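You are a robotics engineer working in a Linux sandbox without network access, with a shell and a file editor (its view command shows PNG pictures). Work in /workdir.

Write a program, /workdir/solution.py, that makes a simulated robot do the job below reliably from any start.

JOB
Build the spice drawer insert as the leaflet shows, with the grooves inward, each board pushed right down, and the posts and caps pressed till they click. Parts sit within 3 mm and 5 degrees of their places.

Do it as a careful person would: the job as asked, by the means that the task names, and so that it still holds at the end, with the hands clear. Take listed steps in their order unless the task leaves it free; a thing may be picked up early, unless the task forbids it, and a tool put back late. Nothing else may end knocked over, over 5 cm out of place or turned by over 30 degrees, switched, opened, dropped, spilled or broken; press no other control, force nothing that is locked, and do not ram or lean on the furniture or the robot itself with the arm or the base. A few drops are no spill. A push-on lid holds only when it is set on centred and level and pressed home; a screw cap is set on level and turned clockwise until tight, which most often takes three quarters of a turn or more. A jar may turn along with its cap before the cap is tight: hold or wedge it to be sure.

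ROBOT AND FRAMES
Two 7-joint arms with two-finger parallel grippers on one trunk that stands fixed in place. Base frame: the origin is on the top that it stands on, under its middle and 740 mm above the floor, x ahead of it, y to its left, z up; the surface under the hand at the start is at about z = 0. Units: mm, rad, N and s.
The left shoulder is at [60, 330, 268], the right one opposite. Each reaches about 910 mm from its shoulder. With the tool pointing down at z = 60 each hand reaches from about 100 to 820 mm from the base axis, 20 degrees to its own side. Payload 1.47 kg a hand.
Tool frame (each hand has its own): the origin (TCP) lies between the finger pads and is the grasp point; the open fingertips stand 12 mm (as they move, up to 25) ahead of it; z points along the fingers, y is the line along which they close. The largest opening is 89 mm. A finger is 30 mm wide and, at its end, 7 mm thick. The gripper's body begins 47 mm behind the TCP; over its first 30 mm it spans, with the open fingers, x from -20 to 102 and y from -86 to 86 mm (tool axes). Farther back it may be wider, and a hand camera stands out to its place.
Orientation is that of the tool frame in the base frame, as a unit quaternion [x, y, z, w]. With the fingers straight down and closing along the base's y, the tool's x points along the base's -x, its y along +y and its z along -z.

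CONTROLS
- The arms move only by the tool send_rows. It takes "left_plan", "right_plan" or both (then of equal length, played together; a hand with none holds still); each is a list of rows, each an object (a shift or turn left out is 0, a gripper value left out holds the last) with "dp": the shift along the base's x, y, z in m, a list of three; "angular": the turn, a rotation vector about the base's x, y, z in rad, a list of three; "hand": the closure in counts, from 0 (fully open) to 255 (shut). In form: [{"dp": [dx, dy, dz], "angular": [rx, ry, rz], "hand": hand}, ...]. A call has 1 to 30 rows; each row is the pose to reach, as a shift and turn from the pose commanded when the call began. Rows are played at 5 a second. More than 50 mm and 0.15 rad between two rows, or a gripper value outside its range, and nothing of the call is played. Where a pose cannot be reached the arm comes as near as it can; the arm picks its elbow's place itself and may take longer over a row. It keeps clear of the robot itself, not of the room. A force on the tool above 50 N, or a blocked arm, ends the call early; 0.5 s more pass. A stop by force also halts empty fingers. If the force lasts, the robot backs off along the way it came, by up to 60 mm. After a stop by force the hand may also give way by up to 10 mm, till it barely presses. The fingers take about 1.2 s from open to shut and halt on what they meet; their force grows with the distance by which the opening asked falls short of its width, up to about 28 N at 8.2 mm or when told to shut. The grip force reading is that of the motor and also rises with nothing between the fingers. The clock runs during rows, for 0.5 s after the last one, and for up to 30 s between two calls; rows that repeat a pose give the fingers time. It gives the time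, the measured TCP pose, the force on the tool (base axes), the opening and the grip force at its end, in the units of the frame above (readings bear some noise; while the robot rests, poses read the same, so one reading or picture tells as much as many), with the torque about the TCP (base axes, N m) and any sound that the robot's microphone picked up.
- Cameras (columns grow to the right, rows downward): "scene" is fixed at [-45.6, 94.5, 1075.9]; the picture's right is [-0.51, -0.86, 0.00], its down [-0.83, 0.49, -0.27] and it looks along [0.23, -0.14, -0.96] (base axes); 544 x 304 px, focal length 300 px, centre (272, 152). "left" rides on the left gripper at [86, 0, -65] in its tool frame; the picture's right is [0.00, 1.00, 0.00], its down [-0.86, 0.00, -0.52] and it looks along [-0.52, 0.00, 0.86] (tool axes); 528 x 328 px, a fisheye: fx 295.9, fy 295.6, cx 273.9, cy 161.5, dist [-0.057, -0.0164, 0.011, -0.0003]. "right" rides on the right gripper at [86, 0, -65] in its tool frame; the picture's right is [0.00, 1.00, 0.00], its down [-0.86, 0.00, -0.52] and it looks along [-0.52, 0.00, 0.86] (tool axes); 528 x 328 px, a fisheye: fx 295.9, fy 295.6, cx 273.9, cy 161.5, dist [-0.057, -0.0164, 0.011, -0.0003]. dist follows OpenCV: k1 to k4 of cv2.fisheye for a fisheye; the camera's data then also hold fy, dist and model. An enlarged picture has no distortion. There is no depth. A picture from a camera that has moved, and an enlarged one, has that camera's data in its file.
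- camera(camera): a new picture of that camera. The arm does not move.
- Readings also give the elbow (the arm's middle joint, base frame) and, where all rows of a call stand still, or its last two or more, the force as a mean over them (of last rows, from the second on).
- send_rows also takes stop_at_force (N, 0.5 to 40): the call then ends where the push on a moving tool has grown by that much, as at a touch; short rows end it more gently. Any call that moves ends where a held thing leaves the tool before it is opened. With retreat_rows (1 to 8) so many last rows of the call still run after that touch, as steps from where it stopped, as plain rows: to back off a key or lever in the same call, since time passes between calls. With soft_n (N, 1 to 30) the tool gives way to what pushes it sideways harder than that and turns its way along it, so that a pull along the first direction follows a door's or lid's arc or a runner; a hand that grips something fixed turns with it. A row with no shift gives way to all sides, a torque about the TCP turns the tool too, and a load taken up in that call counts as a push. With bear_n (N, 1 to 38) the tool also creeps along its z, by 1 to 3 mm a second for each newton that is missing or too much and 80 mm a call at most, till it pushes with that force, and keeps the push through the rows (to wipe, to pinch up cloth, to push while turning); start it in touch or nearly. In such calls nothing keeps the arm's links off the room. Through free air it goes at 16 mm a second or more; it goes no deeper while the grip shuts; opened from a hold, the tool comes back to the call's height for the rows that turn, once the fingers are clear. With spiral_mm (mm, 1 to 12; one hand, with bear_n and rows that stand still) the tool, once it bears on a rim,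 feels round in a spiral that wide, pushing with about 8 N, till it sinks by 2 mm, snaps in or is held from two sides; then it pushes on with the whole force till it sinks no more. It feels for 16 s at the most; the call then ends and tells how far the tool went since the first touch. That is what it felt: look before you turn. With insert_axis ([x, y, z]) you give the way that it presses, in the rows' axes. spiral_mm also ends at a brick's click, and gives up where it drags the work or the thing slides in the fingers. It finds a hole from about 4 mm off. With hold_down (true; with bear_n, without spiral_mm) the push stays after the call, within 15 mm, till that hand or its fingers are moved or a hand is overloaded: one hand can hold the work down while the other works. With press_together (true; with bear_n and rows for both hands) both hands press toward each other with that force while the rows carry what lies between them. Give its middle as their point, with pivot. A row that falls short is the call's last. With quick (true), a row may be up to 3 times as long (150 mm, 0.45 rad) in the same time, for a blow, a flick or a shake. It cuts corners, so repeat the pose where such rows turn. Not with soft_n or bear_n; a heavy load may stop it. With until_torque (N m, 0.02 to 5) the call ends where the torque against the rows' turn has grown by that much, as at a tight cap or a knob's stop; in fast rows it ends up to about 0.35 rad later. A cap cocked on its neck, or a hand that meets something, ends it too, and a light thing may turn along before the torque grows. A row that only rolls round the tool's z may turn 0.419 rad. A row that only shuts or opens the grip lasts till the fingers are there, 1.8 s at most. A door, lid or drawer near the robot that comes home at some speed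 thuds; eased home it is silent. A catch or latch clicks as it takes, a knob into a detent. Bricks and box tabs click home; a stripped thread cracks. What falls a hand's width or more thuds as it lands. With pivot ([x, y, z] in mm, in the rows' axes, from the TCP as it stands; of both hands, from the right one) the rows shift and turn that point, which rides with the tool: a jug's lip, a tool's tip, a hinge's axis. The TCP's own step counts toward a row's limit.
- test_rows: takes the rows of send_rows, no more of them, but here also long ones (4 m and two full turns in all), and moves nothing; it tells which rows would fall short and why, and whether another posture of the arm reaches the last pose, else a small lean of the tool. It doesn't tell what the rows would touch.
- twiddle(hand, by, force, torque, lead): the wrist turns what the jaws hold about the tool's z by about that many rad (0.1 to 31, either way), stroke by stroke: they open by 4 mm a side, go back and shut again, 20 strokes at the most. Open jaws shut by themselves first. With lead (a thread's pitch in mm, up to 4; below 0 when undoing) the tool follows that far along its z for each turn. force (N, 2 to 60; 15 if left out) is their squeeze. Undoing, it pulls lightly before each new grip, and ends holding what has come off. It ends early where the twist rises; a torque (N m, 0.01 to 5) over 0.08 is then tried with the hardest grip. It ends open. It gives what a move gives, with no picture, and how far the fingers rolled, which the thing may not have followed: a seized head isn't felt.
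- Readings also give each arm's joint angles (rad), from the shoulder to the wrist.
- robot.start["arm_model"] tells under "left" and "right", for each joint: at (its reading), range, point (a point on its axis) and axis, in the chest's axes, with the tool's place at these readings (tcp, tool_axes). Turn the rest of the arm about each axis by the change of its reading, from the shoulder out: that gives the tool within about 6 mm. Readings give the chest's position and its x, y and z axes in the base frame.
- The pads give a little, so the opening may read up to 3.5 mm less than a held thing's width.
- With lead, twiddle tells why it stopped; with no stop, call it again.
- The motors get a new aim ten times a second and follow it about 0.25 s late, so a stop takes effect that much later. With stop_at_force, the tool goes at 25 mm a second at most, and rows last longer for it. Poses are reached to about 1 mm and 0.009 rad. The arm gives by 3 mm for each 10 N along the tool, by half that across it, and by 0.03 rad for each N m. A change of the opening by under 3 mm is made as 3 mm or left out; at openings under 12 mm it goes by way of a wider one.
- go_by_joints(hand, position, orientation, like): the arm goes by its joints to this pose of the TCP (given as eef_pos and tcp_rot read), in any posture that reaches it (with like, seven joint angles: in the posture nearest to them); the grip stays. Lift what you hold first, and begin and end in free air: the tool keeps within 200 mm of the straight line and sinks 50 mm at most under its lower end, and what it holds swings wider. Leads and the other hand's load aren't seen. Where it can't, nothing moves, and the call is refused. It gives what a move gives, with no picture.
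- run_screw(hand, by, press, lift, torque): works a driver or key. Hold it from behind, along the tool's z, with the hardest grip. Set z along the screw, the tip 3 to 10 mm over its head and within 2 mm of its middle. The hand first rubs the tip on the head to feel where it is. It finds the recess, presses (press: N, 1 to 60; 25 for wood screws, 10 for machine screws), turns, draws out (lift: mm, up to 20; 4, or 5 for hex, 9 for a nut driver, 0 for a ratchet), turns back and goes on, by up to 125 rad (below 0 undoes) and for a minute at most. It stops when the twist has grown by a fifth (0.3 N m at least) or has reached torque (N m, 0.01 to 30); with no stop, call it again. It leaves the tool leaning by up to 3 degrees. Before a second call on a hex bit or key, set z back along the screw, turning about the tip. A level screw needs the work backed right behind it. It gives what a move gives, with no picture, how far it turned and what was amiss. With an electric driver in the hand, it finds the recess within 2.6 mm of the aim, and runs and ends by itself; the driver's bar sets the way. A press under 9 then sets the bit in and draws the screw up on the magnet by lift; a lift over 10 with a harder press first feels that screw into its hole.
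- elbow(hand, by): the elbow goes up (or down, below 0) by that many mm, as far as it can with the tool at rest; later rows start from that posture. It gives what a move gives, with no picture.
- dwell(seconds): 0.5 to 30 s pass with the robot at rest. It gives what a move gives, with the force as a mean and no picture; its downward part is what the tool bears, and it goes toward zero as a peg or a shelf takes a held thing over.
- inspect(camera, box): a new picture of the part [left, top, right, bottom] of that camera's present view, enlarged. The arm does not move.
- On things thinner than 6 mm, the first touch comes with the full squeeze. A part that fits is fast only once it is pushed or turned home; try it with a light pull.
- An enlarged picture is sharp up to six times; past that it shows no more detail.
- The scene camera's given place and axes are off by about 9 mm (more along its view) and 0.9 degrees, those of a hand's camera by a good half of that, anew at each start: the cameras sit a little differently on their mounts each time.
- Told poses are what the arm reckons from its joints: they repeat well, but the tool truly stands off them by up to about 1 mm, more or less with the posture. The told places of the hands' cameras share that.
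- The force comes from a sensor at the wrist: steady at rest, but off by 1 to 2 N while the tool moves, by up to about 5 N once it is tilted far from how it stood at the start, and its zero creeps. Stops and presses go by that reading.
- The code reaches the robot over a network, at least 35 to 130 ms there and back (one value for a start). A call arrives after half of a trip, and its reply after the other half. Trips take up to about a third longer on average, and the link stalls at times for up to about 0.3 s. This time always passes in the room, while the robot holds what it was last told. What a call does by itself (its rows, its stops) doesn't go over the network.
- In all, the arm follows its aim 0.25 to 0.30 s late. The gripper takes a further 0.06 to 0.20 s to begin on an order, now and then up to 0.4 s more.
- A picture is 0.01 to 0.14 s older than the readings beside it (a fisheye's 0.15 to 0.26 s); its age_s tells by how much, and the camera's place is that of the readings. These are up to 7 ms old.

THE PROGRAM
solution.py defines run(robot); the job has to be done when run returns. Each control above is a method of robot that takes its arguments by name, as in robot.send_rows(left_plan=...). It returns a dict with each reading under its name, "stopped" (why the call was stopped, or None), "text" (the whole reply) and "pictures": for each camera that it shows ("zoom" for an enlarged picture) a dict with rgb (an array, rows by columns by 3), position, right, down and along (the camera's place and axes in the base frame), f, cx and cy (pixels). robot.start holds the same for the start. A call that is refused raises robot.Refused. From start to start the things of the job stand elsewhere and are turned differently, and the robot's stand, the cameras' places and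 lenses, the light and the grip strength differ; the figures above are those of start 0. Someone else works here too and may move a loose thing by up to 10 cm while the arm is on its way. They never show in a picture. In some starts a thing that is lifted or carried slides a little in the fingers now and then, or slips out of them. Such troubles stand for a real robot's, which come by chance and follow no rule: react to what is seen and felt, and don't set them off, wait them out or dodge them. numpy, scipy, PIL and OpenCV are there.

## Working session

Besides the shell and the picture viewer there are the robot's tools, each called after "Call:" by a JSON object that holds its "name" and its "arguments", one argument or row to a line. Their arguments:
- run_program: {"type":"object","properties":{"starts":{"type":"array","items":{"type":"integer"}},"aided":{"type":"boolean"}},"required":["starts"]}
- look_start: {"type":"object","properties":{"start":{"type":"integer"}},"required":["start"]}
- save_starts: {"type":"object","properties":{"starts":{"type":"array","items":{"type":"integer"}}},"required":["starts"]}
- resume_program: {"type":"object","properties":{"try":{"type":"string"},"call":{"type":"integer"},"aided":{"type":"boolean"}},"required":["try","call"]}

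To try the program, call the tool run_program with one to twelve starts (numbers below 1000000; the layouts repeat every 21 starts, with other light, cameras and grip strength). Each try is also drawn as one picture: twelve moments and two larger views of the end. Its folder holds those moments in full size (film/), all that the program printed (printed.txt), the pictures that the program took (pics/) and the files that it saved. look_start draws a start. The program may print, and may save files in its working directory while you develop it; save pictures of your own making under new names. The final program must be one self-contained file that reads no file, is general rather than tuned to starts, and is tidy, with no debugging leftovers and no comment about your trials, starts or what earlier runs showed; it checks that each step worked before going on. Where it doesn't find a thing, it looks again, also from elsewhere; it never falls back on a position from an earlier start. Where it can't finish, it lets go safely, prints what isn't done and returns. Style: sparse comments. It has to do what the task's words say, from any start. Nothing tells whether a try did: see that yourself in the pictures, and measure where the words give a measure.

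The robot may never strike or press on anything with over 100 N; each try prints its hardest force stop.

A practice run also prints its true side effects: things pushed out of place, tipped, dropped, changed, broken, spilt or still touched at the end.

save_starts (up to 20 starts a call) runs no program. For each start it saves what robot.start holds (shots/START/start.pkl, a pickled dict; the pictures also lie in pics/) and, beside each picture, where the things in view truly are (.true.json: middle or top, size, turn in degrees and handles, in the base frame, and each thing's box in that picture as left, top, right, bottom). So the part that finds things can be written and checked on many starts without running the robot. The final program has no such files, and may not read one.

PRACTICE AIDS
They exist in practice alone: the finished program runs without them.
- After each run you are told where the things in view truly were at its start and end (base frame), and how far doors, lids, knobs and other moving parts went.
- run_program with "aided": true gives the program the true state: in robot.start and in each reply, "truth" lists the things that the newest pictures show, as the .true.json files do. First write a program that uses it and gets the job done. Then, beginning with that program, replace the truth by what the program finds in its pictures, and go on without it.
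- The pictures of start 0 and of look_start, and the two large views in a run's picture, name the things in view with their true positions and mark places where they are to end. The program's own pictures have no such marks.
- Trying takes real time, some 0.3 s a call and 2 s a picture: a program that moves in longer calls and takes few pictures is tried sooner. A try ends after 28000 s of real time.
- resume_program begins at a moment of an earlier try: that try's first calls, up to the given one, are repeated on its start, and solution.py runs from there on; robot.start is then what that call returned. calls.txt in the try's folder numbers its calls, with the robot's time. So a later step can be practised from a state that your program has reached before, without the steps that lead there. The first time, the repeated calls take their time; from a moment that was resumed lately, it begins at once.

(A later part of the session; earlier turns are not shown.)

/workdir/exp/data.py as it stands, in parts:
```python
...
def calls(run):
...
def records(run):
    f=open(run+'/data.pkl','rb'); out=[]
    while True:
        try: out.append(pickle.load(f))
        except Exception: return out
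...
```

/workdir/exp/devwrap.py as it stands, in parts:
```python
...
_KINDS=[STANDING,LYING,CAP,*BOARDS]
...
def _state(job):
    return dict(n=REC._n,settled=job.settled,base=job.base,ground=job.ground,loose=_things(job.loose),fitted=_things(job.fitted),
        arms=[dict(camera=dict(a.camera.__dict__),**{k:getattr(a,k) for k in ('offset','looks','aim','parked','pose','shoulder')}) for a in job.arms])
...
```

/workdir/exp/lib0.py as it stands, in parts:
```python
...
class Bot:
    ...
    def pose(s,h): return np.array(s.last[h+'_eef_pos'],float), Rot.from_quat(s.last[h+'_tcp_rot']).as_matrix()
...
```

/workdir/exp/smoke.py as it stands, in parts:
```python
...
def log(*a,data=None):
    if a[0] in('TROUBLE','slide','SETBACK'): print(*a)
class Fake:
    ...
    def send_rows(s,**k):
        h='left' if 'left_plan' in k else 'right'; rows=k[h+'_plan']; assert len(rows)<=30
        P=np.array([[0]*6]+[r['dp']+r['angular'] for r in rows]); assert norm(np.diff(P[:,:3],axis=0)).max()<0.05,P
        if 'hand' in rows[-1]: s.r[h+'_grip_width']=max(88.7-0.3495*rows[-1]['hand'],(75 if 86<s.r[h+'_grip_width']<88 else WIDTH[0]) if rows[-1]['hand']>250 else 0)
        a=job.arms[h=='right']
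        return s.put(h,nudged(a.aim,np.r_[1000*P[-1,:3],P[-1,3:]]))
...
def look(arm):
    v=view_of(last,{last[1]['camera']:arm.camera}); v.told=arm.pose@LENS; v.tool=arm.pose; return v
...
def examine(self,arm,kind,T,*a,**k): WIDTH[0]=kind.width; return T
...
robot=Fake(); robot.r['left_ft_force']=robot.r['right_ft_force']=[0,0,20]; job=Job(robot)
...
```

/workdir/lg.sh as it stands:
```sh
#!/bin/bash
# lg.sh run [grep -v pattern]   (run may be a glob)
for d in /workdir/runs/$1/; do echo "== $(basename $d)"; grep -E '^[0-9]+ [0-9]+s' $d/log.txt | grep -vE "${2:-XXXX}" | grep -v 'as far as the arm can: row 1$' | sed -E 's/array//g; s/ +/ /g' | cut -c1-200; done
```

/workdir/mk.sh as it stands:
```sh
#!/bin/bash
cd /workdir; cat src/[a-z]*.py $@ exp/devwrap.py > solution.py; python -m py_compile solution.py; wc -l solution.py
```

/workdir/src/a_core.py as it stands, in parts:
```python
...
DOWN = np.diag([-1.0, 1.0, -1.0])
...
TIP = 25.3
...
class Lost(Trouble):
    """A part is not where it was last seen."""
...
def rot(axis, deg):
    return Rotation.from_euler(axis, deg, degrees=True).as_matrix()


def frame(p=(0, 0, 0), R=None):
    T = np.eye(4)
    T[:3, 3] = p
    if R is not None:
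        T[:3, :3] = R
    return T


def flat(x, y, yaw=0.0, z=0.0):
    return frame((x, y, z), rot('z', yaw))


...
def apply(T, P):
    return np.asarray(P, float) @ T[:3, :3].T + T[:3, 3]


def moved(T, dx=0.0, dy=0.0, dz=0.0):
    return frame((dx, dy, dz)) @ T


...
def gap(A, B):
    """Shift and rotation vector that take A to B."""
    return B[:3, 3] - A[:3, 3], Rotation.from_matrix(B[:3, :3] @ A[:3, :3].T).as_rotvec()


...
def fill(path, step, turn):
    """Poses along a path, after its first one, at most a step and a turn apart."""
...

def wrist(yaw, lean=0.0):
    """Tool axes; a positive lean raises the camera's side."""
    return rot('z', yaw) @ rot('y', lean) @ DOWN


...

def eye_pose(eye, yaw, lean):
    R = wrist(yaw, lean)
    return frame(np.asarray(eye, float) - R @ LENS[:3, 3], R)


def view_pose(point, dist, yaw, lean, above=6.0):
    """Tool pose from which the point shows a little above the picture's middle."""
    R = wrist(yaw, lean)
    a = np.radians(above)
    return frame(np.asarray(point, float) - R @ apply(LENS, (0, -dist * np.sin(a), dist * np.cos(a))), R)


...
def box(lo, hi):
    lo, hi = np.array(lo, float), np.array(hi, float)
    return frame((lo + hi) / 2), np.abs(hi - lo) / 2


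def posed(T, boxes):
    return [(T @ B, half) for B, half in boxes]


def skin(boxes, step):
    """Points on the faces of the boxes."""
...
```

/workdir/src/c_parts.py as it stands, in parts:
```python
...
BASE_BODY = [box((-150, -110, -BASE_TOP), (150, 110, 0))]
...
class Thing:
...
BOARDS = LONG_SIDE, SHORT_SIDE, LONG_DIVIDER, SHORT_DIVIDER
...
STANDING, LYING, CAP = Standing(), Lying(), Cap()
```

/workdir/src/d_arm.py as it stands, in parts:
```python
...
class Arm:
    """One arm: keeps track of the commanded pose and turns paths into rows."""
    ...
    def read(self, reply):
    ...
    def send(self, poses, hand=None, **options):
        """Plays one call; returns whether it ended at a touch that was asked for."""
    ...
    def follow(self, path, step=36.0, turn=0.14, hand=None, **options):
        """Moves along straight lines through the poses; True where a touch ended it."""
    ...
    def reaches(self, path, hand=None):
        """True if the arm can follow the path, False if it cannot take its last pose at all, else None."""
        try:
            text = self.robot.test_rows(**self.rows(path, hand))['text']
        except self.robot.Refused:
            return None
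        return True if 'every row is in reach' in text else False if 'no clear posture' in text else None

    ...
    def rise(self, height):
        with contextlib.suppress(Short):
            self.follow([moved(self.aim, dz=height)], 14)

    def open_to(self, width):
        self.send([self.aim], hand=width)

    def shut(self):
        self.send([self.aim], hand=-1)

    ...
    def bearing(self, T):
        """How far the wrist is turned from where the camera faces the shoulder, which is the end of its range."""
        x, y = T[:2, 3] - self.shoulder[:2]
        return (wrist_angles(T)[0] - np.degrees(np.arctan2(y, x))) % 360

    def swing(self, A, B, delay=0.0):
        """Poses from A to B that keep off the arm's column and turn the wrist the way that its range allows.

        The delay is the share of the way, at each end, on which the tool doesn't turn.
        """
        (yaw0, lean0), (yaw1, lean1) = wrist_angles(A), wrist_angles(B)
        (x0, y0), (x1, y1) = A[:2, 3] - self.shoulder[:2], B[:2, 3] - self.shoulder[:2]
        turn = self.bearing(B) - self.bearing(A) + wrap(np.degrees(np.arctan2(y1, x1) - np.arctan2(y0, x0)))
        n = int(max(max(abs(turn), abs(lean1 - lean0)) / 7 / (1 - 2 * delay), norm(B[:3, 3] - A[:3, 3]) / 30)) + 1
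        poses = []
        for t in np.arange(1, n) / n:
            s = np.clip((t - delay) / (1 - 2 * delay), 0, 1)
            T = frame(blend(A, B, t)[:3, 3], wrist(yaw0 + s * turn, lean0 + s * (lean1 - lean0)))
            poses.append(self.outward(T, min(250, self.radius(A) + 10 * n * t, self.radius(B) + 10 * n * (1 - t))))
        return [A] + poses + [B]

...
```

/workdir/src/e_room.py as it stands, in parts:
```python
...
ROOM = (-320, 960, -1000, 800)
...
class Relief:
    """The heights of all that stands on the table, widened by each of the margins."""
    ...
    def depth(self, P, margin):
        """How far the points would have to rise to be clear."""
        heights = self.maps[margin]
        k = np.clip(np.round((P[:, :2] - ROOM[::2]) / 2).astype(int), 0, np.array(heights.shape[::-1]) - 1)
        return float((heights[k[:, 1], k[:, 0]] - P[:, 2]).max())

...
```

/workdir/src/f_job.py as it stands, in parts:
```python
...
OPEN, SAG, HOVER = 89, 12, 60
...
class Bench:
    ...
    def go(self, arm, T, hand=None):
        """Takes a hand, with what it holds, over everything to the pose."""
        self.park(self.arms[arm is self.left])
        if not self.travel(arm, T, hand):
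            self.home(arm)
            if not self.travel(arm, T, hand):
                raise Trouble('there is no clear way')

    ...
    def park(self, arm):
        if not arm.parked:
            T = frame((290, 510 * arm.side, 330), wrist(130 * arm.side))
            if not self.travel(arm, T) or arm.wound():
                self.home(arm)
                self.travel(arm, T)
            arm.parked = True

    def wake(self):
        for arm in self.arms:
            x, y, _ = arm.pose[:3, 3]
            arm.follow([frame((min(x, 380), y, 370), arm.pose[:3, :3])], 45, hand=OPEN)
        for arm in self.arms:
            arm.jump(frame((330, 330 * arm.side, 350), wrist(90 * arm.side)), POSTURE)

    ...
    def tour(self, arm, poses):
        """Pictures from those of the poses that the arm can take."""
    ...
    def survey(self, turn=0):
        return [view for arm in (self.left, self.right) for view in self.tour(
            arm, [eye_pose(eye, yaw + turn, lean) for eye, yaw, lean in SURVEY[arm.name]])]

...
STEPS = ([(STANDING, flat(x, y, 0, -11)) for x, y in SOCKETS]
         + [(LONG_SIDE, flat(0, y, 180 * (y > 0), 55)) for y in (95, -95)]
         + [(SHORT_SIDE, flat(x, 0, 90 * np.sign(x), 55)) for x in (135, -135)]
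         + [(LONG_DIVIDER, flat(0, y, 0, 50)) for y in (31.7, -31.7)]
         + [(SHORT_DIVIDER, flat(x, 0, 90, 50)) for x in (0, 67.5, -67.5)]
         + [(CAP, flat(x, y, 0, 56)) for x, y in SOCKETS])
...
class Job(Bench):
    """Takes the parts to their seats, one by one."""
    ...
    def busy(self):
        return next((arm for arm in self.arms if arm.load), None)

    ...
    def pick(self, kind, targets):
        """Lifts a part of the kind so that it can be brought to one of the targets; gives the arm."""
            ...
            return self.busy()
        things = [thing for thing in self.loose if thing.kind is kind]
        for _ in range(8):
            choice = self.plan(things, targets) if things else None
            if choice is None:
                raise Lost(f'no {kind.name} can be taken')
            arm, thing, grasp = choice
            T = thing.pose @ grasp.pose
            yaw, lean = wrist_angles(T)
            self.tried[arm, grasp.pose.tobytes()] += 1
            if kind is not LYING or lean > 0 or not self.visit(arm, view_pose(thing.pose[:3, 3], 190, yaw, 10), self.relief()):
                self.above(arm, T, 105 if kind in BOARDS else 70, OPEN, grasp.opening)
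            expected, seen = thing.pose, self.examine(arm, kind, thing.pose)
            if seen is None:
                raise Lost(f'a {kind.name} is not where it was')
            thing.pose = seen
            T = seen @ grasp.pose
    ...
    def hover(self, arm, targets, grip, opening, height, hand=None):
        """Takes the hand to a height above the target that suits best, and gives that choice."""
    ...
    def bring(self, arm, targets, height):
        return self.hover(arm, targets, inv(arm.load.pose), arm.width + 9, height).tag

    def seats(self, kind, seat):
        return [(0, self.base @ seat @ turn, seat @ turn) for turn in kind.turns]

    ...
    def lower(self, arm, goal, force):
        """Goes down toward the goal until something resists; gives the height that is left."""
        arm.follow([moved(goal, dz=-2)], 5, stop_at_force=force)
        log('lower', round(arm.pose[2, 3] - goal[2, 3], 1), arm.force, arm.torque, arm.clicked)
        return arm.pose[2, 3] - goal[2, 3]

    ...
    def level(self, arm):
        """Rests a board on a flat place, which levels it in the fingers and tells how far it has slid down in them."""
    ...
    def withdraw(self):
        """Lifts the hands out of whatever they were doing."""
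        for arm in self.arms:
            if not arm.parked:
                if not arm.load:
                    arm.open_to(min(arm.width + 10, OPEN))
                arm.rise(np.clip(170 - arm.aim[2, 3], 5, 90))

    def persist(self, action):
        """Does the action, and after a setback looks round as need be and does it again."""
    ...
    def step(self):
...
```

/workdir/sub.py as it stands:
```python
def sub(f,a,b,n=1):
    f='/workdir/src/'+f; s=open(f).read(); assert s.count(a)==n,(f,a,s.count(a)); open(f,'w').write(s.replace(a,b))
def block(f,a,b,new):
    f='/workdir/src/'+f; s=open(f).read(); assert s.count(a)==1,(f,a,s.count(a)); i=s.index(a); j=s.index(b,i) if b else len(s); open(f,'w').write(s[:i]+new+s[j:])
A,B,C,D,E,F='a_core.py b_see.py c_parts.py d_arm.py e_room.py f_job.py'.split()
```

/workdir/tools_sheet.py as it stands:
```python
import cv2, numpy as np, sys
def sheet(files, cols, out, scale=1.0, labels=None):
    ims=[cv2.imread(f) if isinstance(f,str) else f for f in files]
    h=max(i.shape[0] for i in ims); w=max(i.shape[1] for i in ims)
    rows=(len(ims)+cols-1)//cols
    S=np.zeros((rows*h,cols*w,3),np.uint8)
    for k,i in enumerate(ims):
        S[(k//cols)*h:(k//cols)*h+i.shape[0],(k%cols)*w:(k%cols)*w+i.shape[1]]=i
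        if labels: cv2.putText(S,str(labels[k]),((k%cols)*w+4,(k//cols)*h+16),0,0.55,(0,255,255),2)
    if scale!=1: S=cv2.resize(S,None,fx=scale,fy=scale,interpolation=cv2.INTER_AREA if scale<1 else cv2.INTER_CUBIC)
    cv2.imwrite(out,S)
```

```bash
cd /workdir && cat tmp/e1.py tmp/show.py tmp/e8.py exp/data.py exp/stock.py; python tmp/e1.py 032_start16 984 | grep -i -E 'cap|leaf|base'; ./lg.sh 032_start0 | grep -B6 -A3 'did not close'
```

```text
exec(open('/workdir/exp/data.py').read())
cs=calls(glob.glob('runs/'+sys.argv[1])[0])
for n in map(int,sys.argv[2:]):
    while not (isinstance(cs[n][2],dict) and cs[n][2].get('truth')): n-=1
    print(n)
    for t in cs[n][2]['truth']: print('  ',{k:v for k,v in t.items() if k!='box'})
exec(open('/workdir/exp/data.py').read())
# show.py run n n n ... : pictures at or before these calls
cs=calls(glob.glob('runs/'+sys.argv[1])[0]); ims=[]
for n in map(int,sys.argv[2:]):
    while cs[n][0] not in ('camera','inspect'): n-=1
    p=list(cs[n][2]['pictures'].values())[0]; im=cv2.imdecode(p['rgb'],1)[...,::-1].copy()
    im=cv2.resize(im,(round(im.shape[1]*328/im.shape[0]),328)); cv2.putText(im,str(n),(5,15),0,0.5,(0,255,255),1); ims.append(im)
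rows=[[]]
for im in ims:
    if sum(i.shape[1] for i in rows[-1])+im.shape[1]>1600: rows.append([])
    rows[-1].append(im)
W=max(sum(i.shape[1] for i in r) for r in rows)
cv2.imwrite('tmp/s.png',np.vstack([np.hstack(r+[np.zeros((328,W-sum(i.shape[1] for i in r),3),np.uint8)]) for r in rows]))
exec(open('/workdir/exp/stock.py').read())
# e8.py run:stockcall:viewindex,... -> pictures of those survey views, and the loose boards' truth
ims=[]
for a in sys.argv[1:]:
    r,n,idx=a.split(':'); S=stocks('runs/'+r); n,views,truth=min(S,key=lambda s:abs(s[0]-int(n)))
    print(r,n,[(t['name'],t['centre'],t['yaw'],t['tilt']) for t in truth if t['name'].split()[0] in('long','short') and t['name'].split()[1] in('side','divider') and (t['tilt'] or t['centre'][2] not in (25,28,37,40) or abs(wrap(t['yaw'],180))>1 and t['centre'][2]<30)])
    for i in idx.split(','):
        im=bgr(views[int(i)].rgb); cv2.putText(im,f'{r} {n} v{i}',(5,15),0,0.5,(0,255,255),1); ims.append(im)
while len(ims)%3: ims.append(0*ims[0])
cv2.imwrite('tmp/s.png',np.vstack([np.hstack(ims[i:i+3]) for i in range(0,len(ims),3)]))
import sys,glob,pickle,time,os
sys.path.insert(0,'/workdir')
for _f in sorted(glob.glob('/workdir/src/*.py')): exec(compile(open(_f).read(),_f,'exec'))
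from tools_sheet import sheet
np.set_printoptions(precision=2, suppress=True, linewidth=220)
def calls(run):
    f=open(run+'/calls.pkl','rb'); out=[]
    while True:
        try: c=pickle.load(f)
        except Exception: return out
        if c[0]=='skip': out+=[out[0]]*c[1]; continue
        if isinstance(c[2],dict):
            if 'left_grip_width' in c[2]: last=c[2]
            else: c[2].update({k:v for k,v in last.items() if k.startswith(('left_','right_'))})
        out.append(c)
def pic(p): return dict(p,rgb=cv2.imdecode(p['rgb'],1))
def view_of(c,cams):
    n,kw,r=c; cam=kw['camera']; p=r['pictures'].get('zoom') or r['pictures'][cam]
    v=View(pic(p),cams[cam],r[cam+'_grip_width']); v.name=cam; v.truth=r.get('truth'); return v
TAGS='Rcal0 Rcal1 Rcal2 Rcal3 Rcal4 Rlong Rshort Rcap0 Rcap1 Lpost0 Lpost1 Lcal0 Lcal1 Lcal2'.split()
def survey(i):
    cs=calls(f'/workdir/runs/01{2 if i<10 else 3}_start{i}'); out={}; k=-1; cams={'left':Camera(),'right':Camera()}
    for c in cs:
        if c[0]=='camera': k+=1; out[TAGS[k]]=view_of(c,cams); out[TAGS[k]].zooms=[]
        if c[0]=='inspect': out[TAGS[k]].zooms.append(view_of(c,cams))
    return out
def truth(V,name):
    out={}
    for v in V.values():
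        for t in v.truth:
            if t['name']==name: out[tuple(t['centre'])]=t
    return list(out.values())
def ortho(v,x0,x1,y0,y1,res,z=0,image=None):
    X,Y=np.meshgrid(np.arange(x1,x0,-res),np.arange(y1,y0,-res),indexing='ij')
    P=np.stack([X,Y,0*X+z],-1); uv=v.px(P)
    return v.sample(v.rgb if image is None else image,uv),v.inside(uv)&~hidden(v.eye,P,v.blockers,2),P
def bgr(im): return np.ascontiguousarray(np.clip(im,0,255).astype(np.uint8)[...,::-1])
def draw(v,outline,T,scale=1,im=None,col=(0,0,255)):
    if im is None: im=cv2.resize(bgr(v.rgb),None,fx=scale,fy=scale,interpolation=cv2.INTER_CUBIC)
    for u in v.px(apply(T,outline.P)):
        if np.abs(u).max()<3000: cv2.circle(im,tuple(np.round(((u+.5)*scale-.5)*16).astype(int)),12,col,-1,cv2.LINE_AA,4)
    return im
def rectified(v,T,w,h,res,tick=1,gain=1.0):
    """picture on plane z=0 of frame T; x right, y up"""
    X,Y=np.meshgrid(np.arange(-w,w,res)+res/2,np.arange(h,-h,-res)-res/2)
    P=apply(T,np.stack([X,Y,0*X],-1)); im=bgr(v.sample(v.rgb,v.px(P))*gain)
    H,W=im.shape[:2]
    for k in range(-int(w),int(w)+1,tick):
        x=int(round((k+w)/res)); cv2.line(im,(x,H-1),(x,H-(14 if k%5==0 else 6)),(0,255,255) if k else (0,0,255),1)
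    for k in range(-int(h),int(h)+1,tick):
        y=int(round((h-k)/res)); cv2.line(im,(0,y),(14 if k%5==0 else 6,y),(0,255,255) if k else (0,0,255),1)
    return im
def profile(v,T,a,b,half=0.5,kind='bright',res=0.05):
    a,b=np.array(a,float),np.array(b,float); L=norm(b-a); u=(b-a)/L; n=np.cross(u,(0,0,1))
    s=np.arange(0,L,res); P=a+s[:,None,None]*u+np.linspace(-half,half,9)[:,None]*n
    y=v.sample(v[kind],v.px(apply(T,P))).mean(1); d=gaussian_filter1d(y,3,order=1)/res
    pk=[k for k in range(1,len(s)-1) if abs(d[k])>=abs(d[k-1]) and abs(d[k])>abs(d[k+1]) and abs(d[k])>0.15*np.abs(d).max()]
    return [(round(float((a+s[k]*u)@u),2),round(float(d[k]),2)) for k in pk]
def log(*a,**k): pass
def records(run):
    f=open(run+'/data.pkl','rb'); out=[]
    while True:
        try: out.append(pickle.load(f))
        except Exception: return out
def view_at(cs,n,mounts):
    while cs[n][0] not in ('camera','inspect'): n-=1
    cams={}
    for k,(m,t) in mounts.items(): cams[k]=Camera(); cams[k].mount=m; cams[k].table=t
    return view_of(cs[n],cams)
KINDS={'Standing':STANDING,'Lying':LYING,'Cap':CAP}
# helpers: the survey views of each stock-taking in a run
exec(open('/workdir/exp/data.py').read())
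def log(*a,data=None): pass
def stocks(run):
    cs=calls(run); out=[]
    cams={'left':Camera(),'right':Camera()}
    f=open(run+'/data.pkl','rb'); d=pickle.load(f)
    for k,(m,t) in d[3].items(): cams[k].mount,cams[k].table=m,t
    for l in open(run+'/log.txt'):
        w=l.split()
        if len(w)>2 and w[2]=='loose':
            n=int(w[0]); idx=[k for k in range(n,0,-1) if cs[k][0]=='camera' and isinstance(cs[k][2],dict)]
            if n<100: idx=[k for k in range(1,n) if cs[k][0]=='camera'][:7]
            else: idx=sorted(k for k in idx[:7] if k>n-45)
            views=[view_of(cs[k],cams) for k in idx]
            truth={}
            for v in views:
                for t in v.truth or []: truth[t['name'],tuple(np.round(np.array(t['centre'])/8))]=t
            out.append((n,views,list(truth.values())))
    return out
def true_base(truth):
    t=next(t for t in truth if t['name']=='insert base'); return flat(*t['centre'][:2],t['yaw'],11.6)
   {'name': 'insert base', 'centre': [284.0, -149.0, 6.0], 'size': [300.0, 220.0, 12.0], 'yaw': -11.0, 'tilt': 0, 'foot_top_z': [0.0, 12.0]}
   {'name': 'post cap', 'centre': [117.0, -628.0, 8.0], 'size': [27.0, 27.0, 15.0], 'yaw': -162.0, 'tilt': 0, 'foot_top_z': [0.0, 15.0]}
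   {'name': 'post cap', 'centre': [205.0, -592.0, 8.0], 'size': [27.0, 27.0, 15.0], 'yaw': -76.0, 'tilt': 0, 'foot_top_z': [0.0, 15.0]}
   {'name': 'post cap', 'centre': [193.0, -641.0, 8.0], 'size': [27.0, 27.0, 15.0], 'yaw': 64.0, 'tilt': 0, 'foot_top_z': [0.0, 15.0]}
939 1057s heard: snap
939 1057s press 96.5 [-6.7 -0.8 14.2] True
942 1062s STEP 15 cap
944 1062s plan right cap 0 [0. 0.6 0. ] [ 315. -585.] [180. -0.] [177. -0.]
949 1066s examine cap 1 (([ 0.52, -0.92, 0. ]), 0.0)
954 1073s grip cap 0.0 [ 0.32 -0.26 -0.37] [-0.2 0. 0.8]
954 1073s SETBACK the fingers did not close on a cap
989 1113s base [-0.29 0.44 0. ] -0.1 [0.83]
989 1113s loose [('capC', 2)]
989 1113s STEP 15 cap
```

```bash
cd /workdir && python tmp/show.py 032_start16 983 984 1022 ; ls runs/032_start16 runs/032_start16/film | head -60
```

```text
runs/032_start16:
calls.pkl
calls.txt
ck_1023.txt
ck_1053.txt
ck_1098.txt
ck_1111.txt
ck_1150.txt
ck_1184.txt
ck_1218.txt
ck_1248.txt
ck_1282.txt
ck_1312.txt
ck_132.txt
ck_1346.txt
ck_1380.txt
ck_209.txt
ck_302.txt
ck_334.txt
ck_443.txt
ck_497.txt
ck_506.txt
ck_550.txt
ck_597.txt
ck_645.txt
ck_691.txt
ck_734.txt
ck_82.txt
ck_868.txt
ck_918.txt
ck_966.txt
ck_977.txt
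data.pkl
film
film.png
log.txt
pics
printed.txt
solution.py

runs/032_start16/film:
00_0s.png
01_50s.png
02_91s.png
03_167s.png
04_258s.png
05_414s.png
06_572s.png
07_784s.png
08_967s.png
09_1192s.png
10_1394s.png
11_1693s.png
```

View /workdir/tmp/s.png

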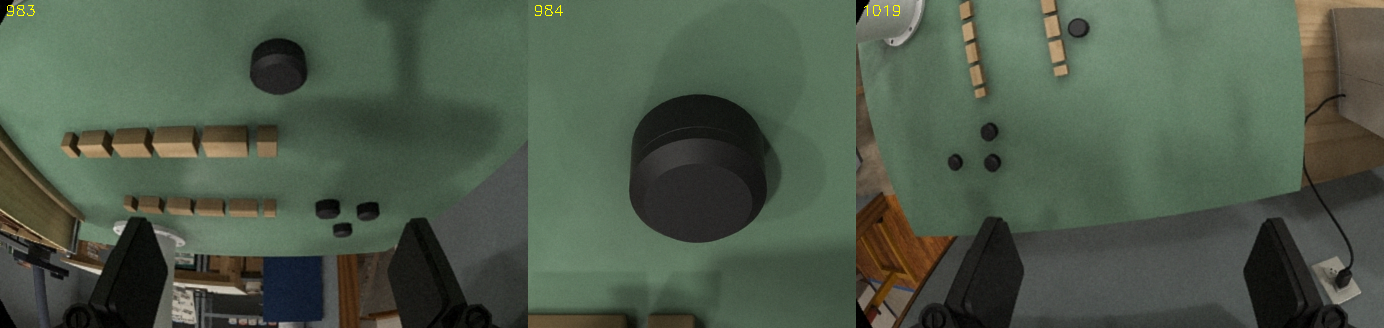

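```bash
cd /workdir && python - <<'E'
exec(open('/workdir/exp/data.py').read())
cs=calls('runs/032_start16')
last={}
for n in (82,900,983,989,1000,1005,1010,1015,1020,1023,1184):
    m=n
    while not (isinstance(cs[m][2],dict) and cs[m][2].get('truth')): m-=1
    print(m,[(t['centre'],t['tilt']) for t in cs[m][2]['truth'] if t['name']=='post cap'])
for n in range(984,991): print(n,cs[n][0],cs[n][2]['t'],cs[n][2]['right_eef_pos'],cs[n][2]['right_grip_width'],cs[n][2]['stopped'])
for r in records('runs/032_start16'):
    if r[1]=='examine' and r[0]>900: print(r[0],r[2][1][:3,3],None if r[2][2] is None else r[2][2][:3,3])
E
```

```text
82 [([117.0, -628.0, 8.0], 0), ([205.0, -592.0, 8.0], 0), ([193.0, -641.0, 8.0], 0)]
900 [([117.0, -628.0, 8.0], 0), ([205.0, -592.0, 8.0], 0), ([193.0, -641.0, 8.0], 0)]
983 [([117.0, -628.0, 8.0], 0), ([205.0, -592.0, 8.0], 0), ([193.0, -641.0, 8.0], 0)]
989 [([117.0, -628.0, 8.0], 0), ([205.0, -592.0, 8.0], 0), ([193.0, -641.0, 8.0], 0)]
1000 [([117.0, -628.0, 8.0], 0), ([205.0, -592.0, 8.0], 0), ([193.0, -641.0, 8.0], 0)]
1005 [([117.0, -628.0, 8.0], 0), ([205.0, -592.0, 8.0], 0), ([193.0, -641.0, 8.0], 0)]
1010 [([117.0, -628.0, 8.0], 0), ([205.0, -592.0, 8.0], 0), ([193.0, -641.0, 8.0], 0)]
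1015 [([117.0, -628.0, 8.0], 0), ([205.0, -592.0, 8.0], 0), ([193.0, -641.0, 8.0], 0)]
1020 [([117.0, -628.0, 8.0], 0), ([205.0, -592.0, 8.0], 0), ([193.0, -641.0, 8.0], 0)]
1023 [([117.0, -628.0, 8.0], 0), ([205.0, -592.0, 8.0], 0), ([193.0, -641.0, 8.0], 0)]
1184 [([136.0, -218.0, 76.0], 0), ([435.0, -78.0, 76.0], 0), ([402.0, -265.0, 76.0], 0)]Traceback (most recent call last):
  File "<stdin>", line 8, in <module>
KeyError: 't'
```

```bash
cd /workdir && python - <<'E'
exec(open('/workdir/exp/data.py').read())
import base64,zlib
cs=calls('runs/032_start16')
for n in (984,1019):
    m=n
    while not (isinstance(cs[m][2],dict) and cs[m][2].get('truth')): m-=1
    print(m,cs[m][0],[(t['name'],t['centre']) for t in cs[m][2]['truth']])
for n in range(984,991):
    r=cs[n][2]; print(n,cs[n][0],r.get('t'),r['right_eef_pos'],r['right_grip_width'],r.get('stopped'))
for r in records('runs/032_start16'):
    if r[1]=='examine' and r[0]>900: print(r[0],r[2][1][:3,3],None if r[2][2] is None else r[2][2][:3,3])
for n in (977,1184):
    s=pickle.loads(zlib.decompress(base64.b64decode(open(f'runs/032_start16/ck_{n}.txt').read())))
    print([(k,T[:3,3]) for k,T in s['loose']])
g=s['ground']; T=s['loose'][0][1]
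x,y=np.round((T[:2,3]-ROOM[::2])/2).astype(int)
im=np.clip(g[y-60:y+60,x-60:x+60]*8,0,255).astype(np.uint8); im=cv2.resize(im,None,fx=4,fy=4,interpolation=cv2.INTER_NEAREST); im=cv2.cvtColor(im,cv2.COLOR_GRAY2BGR); cv2.circle(im,(240,240),27,(0,0,255),1); cv2.imwrite('tmp/s.png',im)
E
cat runs/032_start16/printed.txt | tail -30
```

```text
984 inspect [('insert base', [284.0, -149.0, 6.0]), ('long side', [267.0, -243.0, 40.0]), ('short side', [151.0, -125.0, 40.0]), ('long divider', [290.0, -118.0, 37.0]), ('long side', [302.0, -56.0, 40.0]), ('short side', [417.0, -175.0, 40.0]), ('long divider', [279.0, -181.0, 37.0]), ('short divider', [351.0, -162.0, 37.0]), ('short divider', [284.0, -150.0, 37.0]), ('short divider', [217.0, -138.0, 37.0]), ('corner post', [169.0, -31.0, 39.0]), ('post cap', [117.0, -628.0, 8.0]), ('corner post', [434.0, -81.0, 39.0]), ('post cap', [205.0, -592.0, 8.0]), ('corner post', [399.0, -267.0, 39.0]), ('post cap', [193.0, -641.0, 8.0])]
1019 camera [('insert base', [284.0, -149.0, 6.0]), ('long side', [267.0, -243.0, 40.0]), ('short side', [151.0, -125.0, 40.0]), ('long divider', [290.0, -118.0, 37.0]), ('long side', [302.0, -56.0, 40.0]), ('short side', [417.0, -175.0, 40.0]), ('long divider', [279.0, -181.0, 37.0]), ('short divider', [351.0, -162.0, 37.0]), ('short divider', [284.0, -150.0, 37.0]), ('short divider', [217.0, -138.0, 37.0]), ('corner post', [169.0, -31.0, 39.0]), ('post cap', [117.0, -628.0, 8.0]), ('corner post', [434.0, -81.0, 39.0]), ('post cap', [205.0, -592.0, 8.0]), ('corner post', [399.0, -267.0, 39.0]), ('post cap', [193.0, -641.0, 8.0])]
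984 inspect None [403.3, -535.6, 101.0] 88.7 None
985 test_rows None [403.3, -535.6, 101.0] 88.7 None
986 send_rows 1115.3 [403.3, -535.6, 101.0] 42.8 None
987 send_rows 1116.2 [405.1, -536.3, 73.1] 42.8 None
988 send_rows 1118.5 [405.0, -536.6, 31.4] 42.8 None
989 send_rows 1120.2 [405.0, -536.7, 31.5] 0.0 None
990 send_rows 1121.3 [405.0, -536.7, 31.5] 10.9 None
984 [ 402.9  -535.68    0.  ] [ 404.14 -536.78    0.  ]
1030 [ 118. -628.    0.] [ 117.83 -627.85    0.  ]
1060 [ 194. -640.    0.] [ 193.71 -641.88    0.  ]
1118 [ 206. -592.    0.] [ 205.54 -592.22    0.  ]
[(2, array([ 118., -628.,    0.])), (2, array([ 194., -642.,    0.])), (2, array([ 206., -592.,    0.])), (2, array([ 402.9 , -535.68,    0.  ]))]
[(2, array([ 372.63, -477.31,    0.  ]))]
setback: a post slipped out of the fingers
setback: there is no clear way
setback: a short divider stuck on its way down
setback: a short divider stuck on its way down
setback: the fingers did not close on a cap
setback: no cap can be taken
setback: no cap can be taken
setback: no cap can be taken
setback: no cap can be taken
setback: no cap can be taken
setback: no cap can be taken
setback: no cap can be taken
setback: no cap can be taken
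gave up: no cap can be taken
not fitted: 1 x cap
```

```bash
cd /workdir && python - <<'E'
exec(open('/workdir/exp/data.py').read())
print(cv2.__version__, hasattr(cv2,'createLineSegmentDetector'))
cs=calls('runs/032_start15')
for n in list(range(296,315))+list(range(408,413)):
    c=cs[n]; r=c[2]
    if isinstance(r,dict):
        k=next((k for k in c[1] if k.endswith('plan')),c[1].get('hand'))
        t=[l for l in r['text'].split('\n') if not l.startswith(('left_','right_','t:','chest'))]
        print(n,c[0],k,len(c[1].get(k,[])) if k and k.endswith('plan') else '',' | '.join(t)[:330])
    else: print(n,c[0],r)
E
grep -h 'slipped' runs/02[6-9]*/printed.txt runs/03*/printed.txt | sort | uniq -c; for d in runs/029* runs/032*; do echo -n "$(basename $d):$(grep -c slipped $d/printed.txt) "; done
```

```text
4.12.0 True
296 test_rows right_plan 26 right hand would fall short: row 22, 23, 24, 25, 26 (row 22: the arm would meet the other arm; short by 54.0 mm and 0.087 rad; no clear posture reaches the last pose from here; it does with the tool turned by [0.14, 0.227, 0.0] rad about the base axes)
297 test_rows right_plan 13 every row is in reach
298 send_rows right_plan 12 right joints allow a turn about the tool's z of: [6.109, -3.142]
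299 test_rows left_plan 27 every row is in reach
300 test_rows left_plan 30 every row is in reach
301 test_rows left_plan 25 every row is in reach
302 send_rows left_plan 13 left joints allow a turn about the tool's z of: [1.745, -6.283]
303 send_rows left_plan 13 left hand out of reach, approached as far as the arm can: row 12 (row 12: the arm would meet the robot's body; short by 25.0 mm and 0.0 rad) | left joints allow a turn about the tool's z of: [1.571, 0.0]
304 test_rows left_plan 5 left hand would fall short: row 5 (row 5: the arm would meet the robot's body; short by 71.0 mm and 0.0 rad; no clear posture reaches the last pose from here; it does with the tool turned by [0.192, 0.105, -0.14] rad about the base axes)
305 test_rows left_plan 20 every row is in reach
306 send_rows left_plan 20 left joints allow a turn about the tool's z of: [3.142, -6.283]
307 go_by_joints left  
308 test_rows left_plan 20 left hand would fall short: row 20 (row 20: the arm would meet the robot's body; short by 72.0 mm and 0.0 rad; no clear posture reaches the last pose from here; it does with the tool turned by [0.192, 0.105, -0.14] rad about the base axes)
309 send_rows left_plan 1 left joints allow a turn about the tool's z of: [3.142, -6.283]
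310 send_rows left_plan 1 left joints allow a turn about the tool's z of: [3.142, -6.283]
311 test_rows left_plan 9 every row is in reach
312 send_rows left_plan 7 left joints allow a turn about the tool's z of: [3.142, -6.109]
313 test_rows right_plan 30 right hand would fall short: row 26, 27, 28, 29, 30 (row 26: the arm would meet the other arm; short by 19.0 mm and 0.052 rad; no clear posture reaches the last pose from here; it does with the tool turned by [0.14, 0.227, 0.0] rad about the base axes)
314 test_rows left_plan 27 left hand would fall short: row 25, 26, 27 (row 25: the arm would meet the robot's body; short by 72.0 mm and 0.0 rad; no clear posture reaches the last pose from here; it does with the tool turned by [0.192, 0.105, -0.14] rad about the base axes)
408 camera None  taken
409 test_rows right_plan 30 right hand would fall short: row 11, 12, 13, 14, 15, 16, 17, 18, 19, 20, 21, 22, 23, 24, 25, 26, 27, 28, 29, 30 (row 11: the arm would meet the robot's body; short by 229.0 mm and 0.052 rad; no clear posture reaches the last pose from here; it does with the tool turned by [0.192, 0.105, -0.14] rad about the base axes)
410 test_rows right_plan 10 every row is in reach
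411 send_rows right_plan 8 right joints allow a turn about the tool's z of: [6.109, -3.142]
412 test_rows left_plan 27 left hand would fall short: row 25, 26, 27 (row 25: the arm would meet the robot's body; short by 73.0 mm and 0.0 rad; no clear posture reaches the last pose from here; it does with the tool turned by [0.192, 0.105, -0.14] rad about the base axes)
      1 gave up: a short divider slipped out of the fingers
      2 setback: a long side slipped out of the fingers
     13 setback: a post slipped out of the fingers
      3 setback: a short divider slipped out of the fingers
      2 setback: a short side slipped out of the fingers
      1 setback: the part slipped out of the fingers
029_start1:1 029_start10:0 029_start11:1 029_start12:0 029_start2:0 029_start3:0 029_start4:0 029_start5:3 029_start6:0 029_start7:3 029_start8:0 029_start9:0 032_start0:0 032_start10:1 032_start13:3 032_start14:3 032_start15:0 032_start16:1 032_start17:0 032_start18:1 032_start19:0 032_start5:0 032_start7:3 032_start9:0 
```

```bash
cd /workdir && python tmp/e8.py 032_start15:344:0 032_start13:758:4,2 032_start14:561:2,3 032_start10:881:4
```

```text
032_start15 344 []
032_start13 758 [('short divider', [275.0, -449.0, 25.0], 0.0, 4), ('short divider', [276.0, -458.0, 38.0], 0.0, 24)]
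032_start14 561 [('long side', [258.0, -188.0, 16.0], 92.0, 90)]
032_start10 881 [('short divider', [302.0, -336.0, 9.0], -4.0, 75)]
```

View /workdir/tmp/s.png

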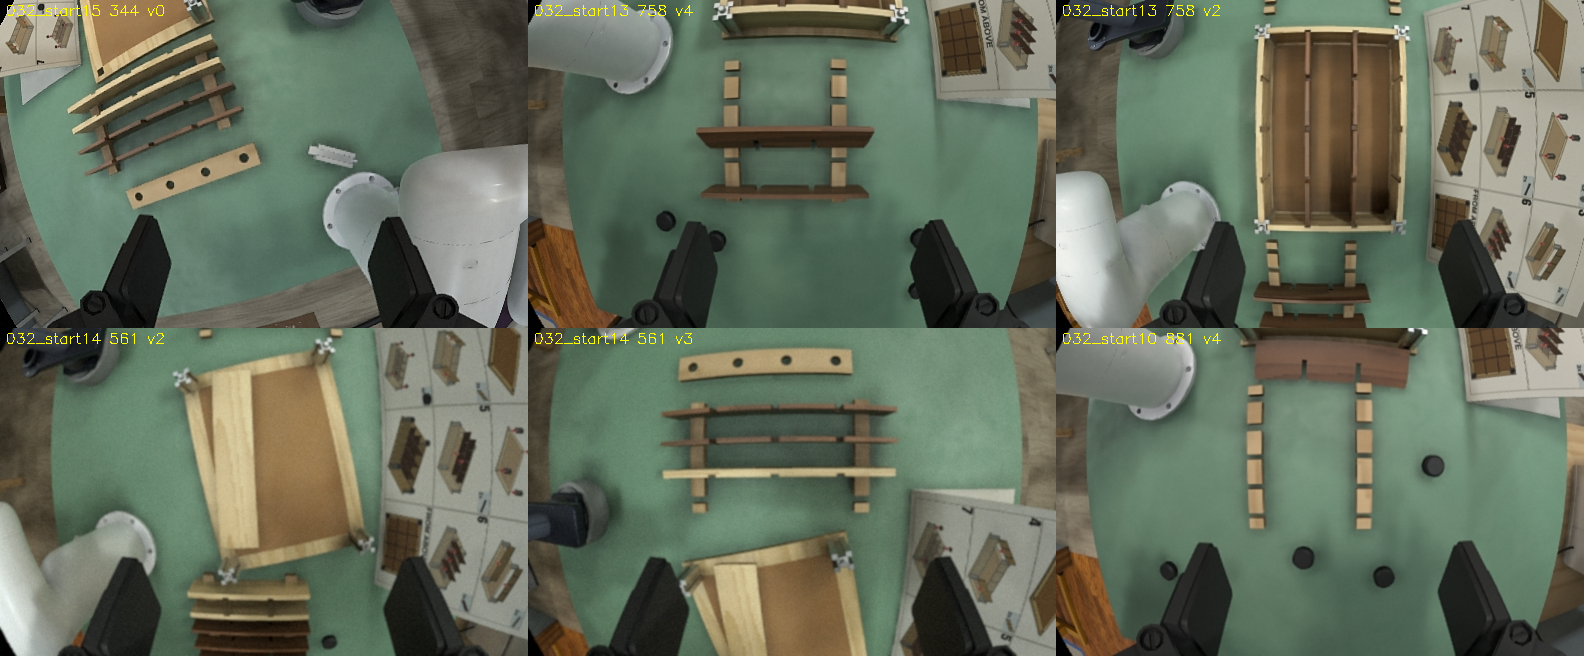

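```bash
cd /workdir && cp -r src old/src_032 && python - <<'E'
from sub import *
block(A,'def wrist(yaw','def eye_pose','''def wrist(yaw, lean=0.0, roll=0.0):
    """Tool axes; a positive lean raises the camera's side, and without a roll the jaws close level."""
    return Rotation.from_euler('ZYX', (yaw, lean, roll), degrees=True).as_matrix() @ DOWN


def wrist_angles(T):
    return Rotation.from_matrix(T[:3, :3] @ DOWN).as_euler('ZYX', degrees=True)


''')
block(D,"        (yaw0, lean0), (yaw1, lean1) =","        (x0, y0)","        angles, turn = wrist_angles(A), wrist_angles(B) - wrist_angles(A)\n")
sub(D,"        turn = self.bearing(B) -","        turn[0] = self.bearing(B) -")
sub(D,"max(max(abs(turn), abs(lean1 - lean0)) / 7","max(np.abs(turn).max() / 7")
sub(D,"wrist(yaw0 + s * turn, lean0 + s * (lean1 - lean0))","wrist(*(angles + s * turn))")
sub(F,"yaw, lean = wrist_angles(T)","yaw, lean, _ = wrist_angles(T)")
E
cat > exp/x_data.py <<'E'


# ---- harness: drop boards on purpose, take pictures; try dragging and hand-over postures
_follow=Arm.follow
DROP={'armed':False}
def _follow2(arm,path,step=36.0,turn=0.14,hand=None,**o):
    if DROP['armed'] and arm.load and arm.load.kind in BOARDS and step==36.0 and len(path)>3:
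        DROP['armed']=False
        poses=fill([arm.aim]+list(path),step,turn); k=max(1,int(RNG.uniform(0,1)*len(poses)))
        name=arm.load.kind.name; load=arm.load; arm.load=None
        if k>20: _follow(arm,poses[:k-20],step,turn); poses=poses[k-20:]; k=20
        rows=arm.rows(poses[:k+3]+[poses[:k+3][-1]])
        for r in rows[arm.name+'_plan'][max(0,k-1):]: r['hand']=170
        arm.read(arm.robot.send_rows(**rows)); arm.aim=arm.pose
        log('DROPPED',name,k,len(poses),arm.pose[:3,3])
        raise Lost(f'a {name} was let go')
    return _follow(arm,path,step,turn,hand,**o)
Arm.follow=_follow2
def ring(job,p):
    arm=job.left if p[1]>60 else job.right
    az=np.degrees(np.arctan2(*(p-arm.shoulder)[1::-1]))+180
    return job.tour(arm,[view_pose(p,310,az+d,lean) for d,lean in ((-60,50),(-60,0),(0,0),(60,0),(60,50),(0,45))])
def try_drag(job,kind):
    things=[t for t in job.loose if t.kind is kind]
    if not things: return
    t=things[0]; arm=job.left if t.pose[1,3]>60 else job.right
    top=apply(t.pose,skin(kind.body,1000))[:,2].max(); p=np.r_[t.pose[:2,3],top]
    relief=Relief(job.ground,[b for o in job.loose if o is not t for b in posed(o.pose,o.kind.body)]+posed(job.base,BASE_BODY))
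    P=skin(posed(t.pose,kind.body),6)+(0,0,1)
    d=next((rot('z',a)@(30,0,0) for a in RNG.permutation(np.arange(0,360,30)) if all(relief.depth(P+s*(rot('z',a)@(30,0,0)),6)<0 for s in (.5,1,1.3))),None)
    if d is None: return
    lean=RNG.choice([0,20,40]); N=RNG.choice([4,8,14])
    tips=[(0,frame(p,wrist(yaw,lean)),None) for yaw in range(0,360,15)]
    goal=job.hover(arm,tips,frame((0,0,-TIP-12)),0,35,0).tool
    arm.shut()
    goal=moved(goal,*(p-apply(goal,(-15*np.sign(lean),0,TIP))))
    job.lower(arm,moved(goal,dz=-3),3)
    arm.send([arm.aim]*2,bear_n=float(N))
    arm.follow([moved(arm.aim,*d)],4,bear_n=float(N)); f=arm.force
    arm.rise(70); arm.open_to(OPEN)
    seen=job.examine(arm,kind,moved(t.pose,*d))
    if seen is None: seen=job.examine(arm,kind,moved(t.pose,*d/2))
    if seen is None: seen=job.examine(arm,kind,t.pose)
    log('DRAG',kind.name,'lean',lean,'N',N,d,f,None if seen is None else gap(t.pose,seen)[0])
    if seen is not None: t.pose=seen
def try_hand(job):
    giver=job.arms[RNG.integers(2)]; taker=job.arms[giver is job.left]; s=giver.side
    p=np.array([330,-150*s,210.]); az=np.degrees(np.arctan2(*(p-giver.shoulder)[1::-1])); b=RNG.choice([90,270])
    G=max((frame(p,wrist(az+b,0,r)) for r in (90,-90)),key=lambda T:T[:2,2]@(p-giver.shoulder)[:2])
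    job.go(giver,G,50); log('GIVER',giver.name,b,gap(G,giver.pose),giver.joints,giver.elbow,giver.force)
    giver.parked=True
    top=p+20*G[:3,2]+(0,0,27)
    u=np.cross(G[:3,2],(0,0,1)); u*=np.sign(u@(p-taker.shoulder))
    yaw=np.degrees(np.arctan2(u[1],u[0]))+180
    job.go(taker,frame(top-110*u+(0,0,110),wrist(yaw)),21)
    for d in (-110,-80,-60,-45,45,60,80,110):
        T=frame(top+d*u,wrist(yaw))
        log('TAKER',d,'camera side' if d*u@G[:3,0]>0 else 'back',taker.reaches([moved(T,dz=110),T],21),taker.reaches([moved(T,dz=110)],89))
    taker.look(); job.park(taker); giver.parked=False; job.park(giver); log('parked',giver.joints)
def _build(job):
    global RNG
    RNG=np.random.default_rng(int(abs(job.left.pose[0,3]*1000+job.right.pose[1,3]*10)))
    job.wake(); job.persist(job.get_to_know); job.ready=True
    for f in (lambda:try_drag(job,CAP),lambda:try_drag(job,LYING),lambda:try_hand(job)):
        try: f()
        except Trouble as why: log('FAILED',why); job.withdraw()
    stage=RNG.integers(4,13); log('STAGE',stage)
    while len(job.fitted)<stage or job.fitted[-1].doubt:
        job.tried.clear(); job.persist(lambda _:job.step())
    for k in [k for k in range(stage,13)][:3]:
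        kind,seat=STEPS[k]
        try:
            arm=job.pick(kind,job.seats(kind,seat)); DROP['armed']=True
            job.bring(arm,job.seats(kind,seat),95)
        except Trouble as why:
            log('SETBACK',why); DROP['armed']=False
            if job.busy(): break
            p=np.r_[arm.pose[:2,3],30]
            job.withdraw(); log('VIEWS',kind.name)
            views=ring(job,p)+job.survey(0)
            log('SEEN',kind.name,len(views),data=_state(job))
            for t in REC._truth:
                if t['name'].split()[-1] in ('side','divider') and (t['tilt']>3 or t['centre'][2] not in (25,28,37,40)):
                    c=np.array(t['centre']); L=max(t['size'])/2
                    job.loose.append(Thing(type('K',(),dict(name='x',body=[box((-L,-25,-c[2]),(L,25,8 if t['tilt']>70 else 25))])),flat(*c[:2],t['yaw'],c[2])))
                    _KINDS.append(job.loose[-1].kind)
Job.build=_build
E
./mk.sh exp/x_data.py && timeout 500 python exp/smoke.py runs/024_start9 82 2>&1 | tail -5; cat exp/smoke.py | head -40
```

```text
1770 solution.py
/workdir/src/d_arm.py:163: UserWarning: Gimbal lock detected. Setting third angle to zero since it is not possible to uniquely determine all angles.
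  twisted = abs(self.bearing(T) - 180)
ok 17 622 calls 11 s
# runs the job from a checkpoint on a stub robot, to catch plain errors
exec(open('/workdir/exp/data.py').read())
import base64,zlib
run,n=sys.argv[1],sys.argv[2]
cs=calls(run); s=pickle.loads(zlib.decompress(base64.b64decode(open(f'{run}/ck_{n}.txt').read())))
KS=[STANDING,LYING,CAP,*BOARDS]
last=[c for c in cs if c[0]=='camera'][-1]
def log(*a,data=None):
    if a[0] in('TROUBLE','slide','SETBACK'): print(*a)
class Fake:
    Refused=KeyError
    def __init__(s): s.start=cs[0][2]; s.r=dict(cs[int(n)][2]); s.r['text']='snap'; s.r['stopped']=None; s.calls=0
    def put(s,h,T): s.r[h+'_eef_pos']=T[:3,3]; s.r[h+'_tcp_rot']=Rotation.from_matrix(T[:3,:3]).as_quat(); s.r[h+'_joint angles']=[0]*7; s.r[h+'_elbow']=[0,0,500]; s.calls+=1; return dict(s.r)
    def send_rows(s,**k):
        h='left' if 'left_plan' in k else 'right'; rows=k[h+'_plan']; assert len(rows)<=30
        P=np.array([[0]*6]+[r['dp']+r['angular'] for r in rows]); assert norm(np.diff(P[:,:3],axis=0)).max()<0.05,P
        if 'hand' in rows[-1]: s.r[h+'_grip_width']=max(88.7-0.3495*rows[-1]['hand'],(75 if 86<s.r[h+'_grip_width']<88 else WIDTH[0]) if rows[-1]['hand']>250 else 0)
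        a=job.arms[h=='right']
        return s.put(h,nudged(a.aim,np.r_[1000*P[-1,:3],P[-1,3:]]))
    def test_rows(s,**k): assert len(list(k.values())[0])<=30; s.calls+=1; return dict(text='every row is in reach')
    def go_by_joints(s,hand,position,orientation,like): return s.put(hand,frame(position,Rotation.from_quat(orientation).as_matrix()))
    def dwell(s,**k): return dict(s.r)
    def elbow(s,**k): return dict(s.r)
WIDTH=[22]
def look(arm):
    v=view_of(last,{last[1]['camera']:arm.camera}); v.told=arm.pose@LENS; v.tool=arm.pose; return v
Arm.look=look
Arm.zoom=lambda arm,view,*a,**k: view
def examine(self,arm,kind,T,*a,**k): WIDTH[0]=kind.width; return T
Bench.examine=examine; Bench.track=lambda *a,**k: True
_fit=fit
def fit(views,outline,T,*a,**k): return T,1.0
Entry.abut=lambda s: None
robot=Fake(); robot.r['left_ft_force']=robot.r['right_ft_force']=[0,0,20]; job=Job(robot)
job.base,job.ground=s['base'],s['ground']
job.loose=[Thing(KS[k],T) for k,T in s['loose']]; job.fitted=[Thing(KS[k],T) for k,T in s['fitted']]
for a,d in zip(job.arms,s['arms']): a.camera.__dict__.update(d.pop('camera')); a.__dict__.update(d); a.offset=np.zeros(6)
job.ready=True; Job.find_base=lambda *a: None
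t=time.time(); job.build(); print('ok',len(job.fitted),robot.calls,'calls',round(time.time()-t),'s')
```

```bash
cd /workdir && python - <<'E'
from sub import *
block(A,'def wrist_angles(T)','def eye_pose','''def wrist_angles(T):
    R = T[:3, :3] @ DOWN
    yaw = np.degrees(np.arctan2(-R[0, 1], R[1, 1]) if abs(R[2, 1]) < abs(R[2, 0]) else np.arctan2(R[1, 0], R[0, 0]))
    R = rot('z', -yaw) @ R
    return np.r_[yaw, np.degrees(np.arctan2(-R[(2, 1), (0, 2)], R[(0, 1), (0, 1)]))]


''')
exec(open('src/a_core.py').read())
for a in ((30,0,0),(170,120,0),(-50,-30,0),(20,0,90),(20,10,-95),(100,90,0)): print(wrist_angles(frame(R=wrist(*a))).round(1))
E
./mk.sh exp/x_data.py && timeout 500 python exp/smoke.py runs/024_start9 82 2>&1 | tail -3; python -m pyflakes solution.py 2>/dev/null | head
```

```text
[30. -0. -0.]
[170. 120.  -0.]
[-50. -30.   0.]
[20. -0. 90.]
[ 20.  10. -95.]
[100.  90.   0.]
1773 solution.py
ok 17 622 calls 10 s
```

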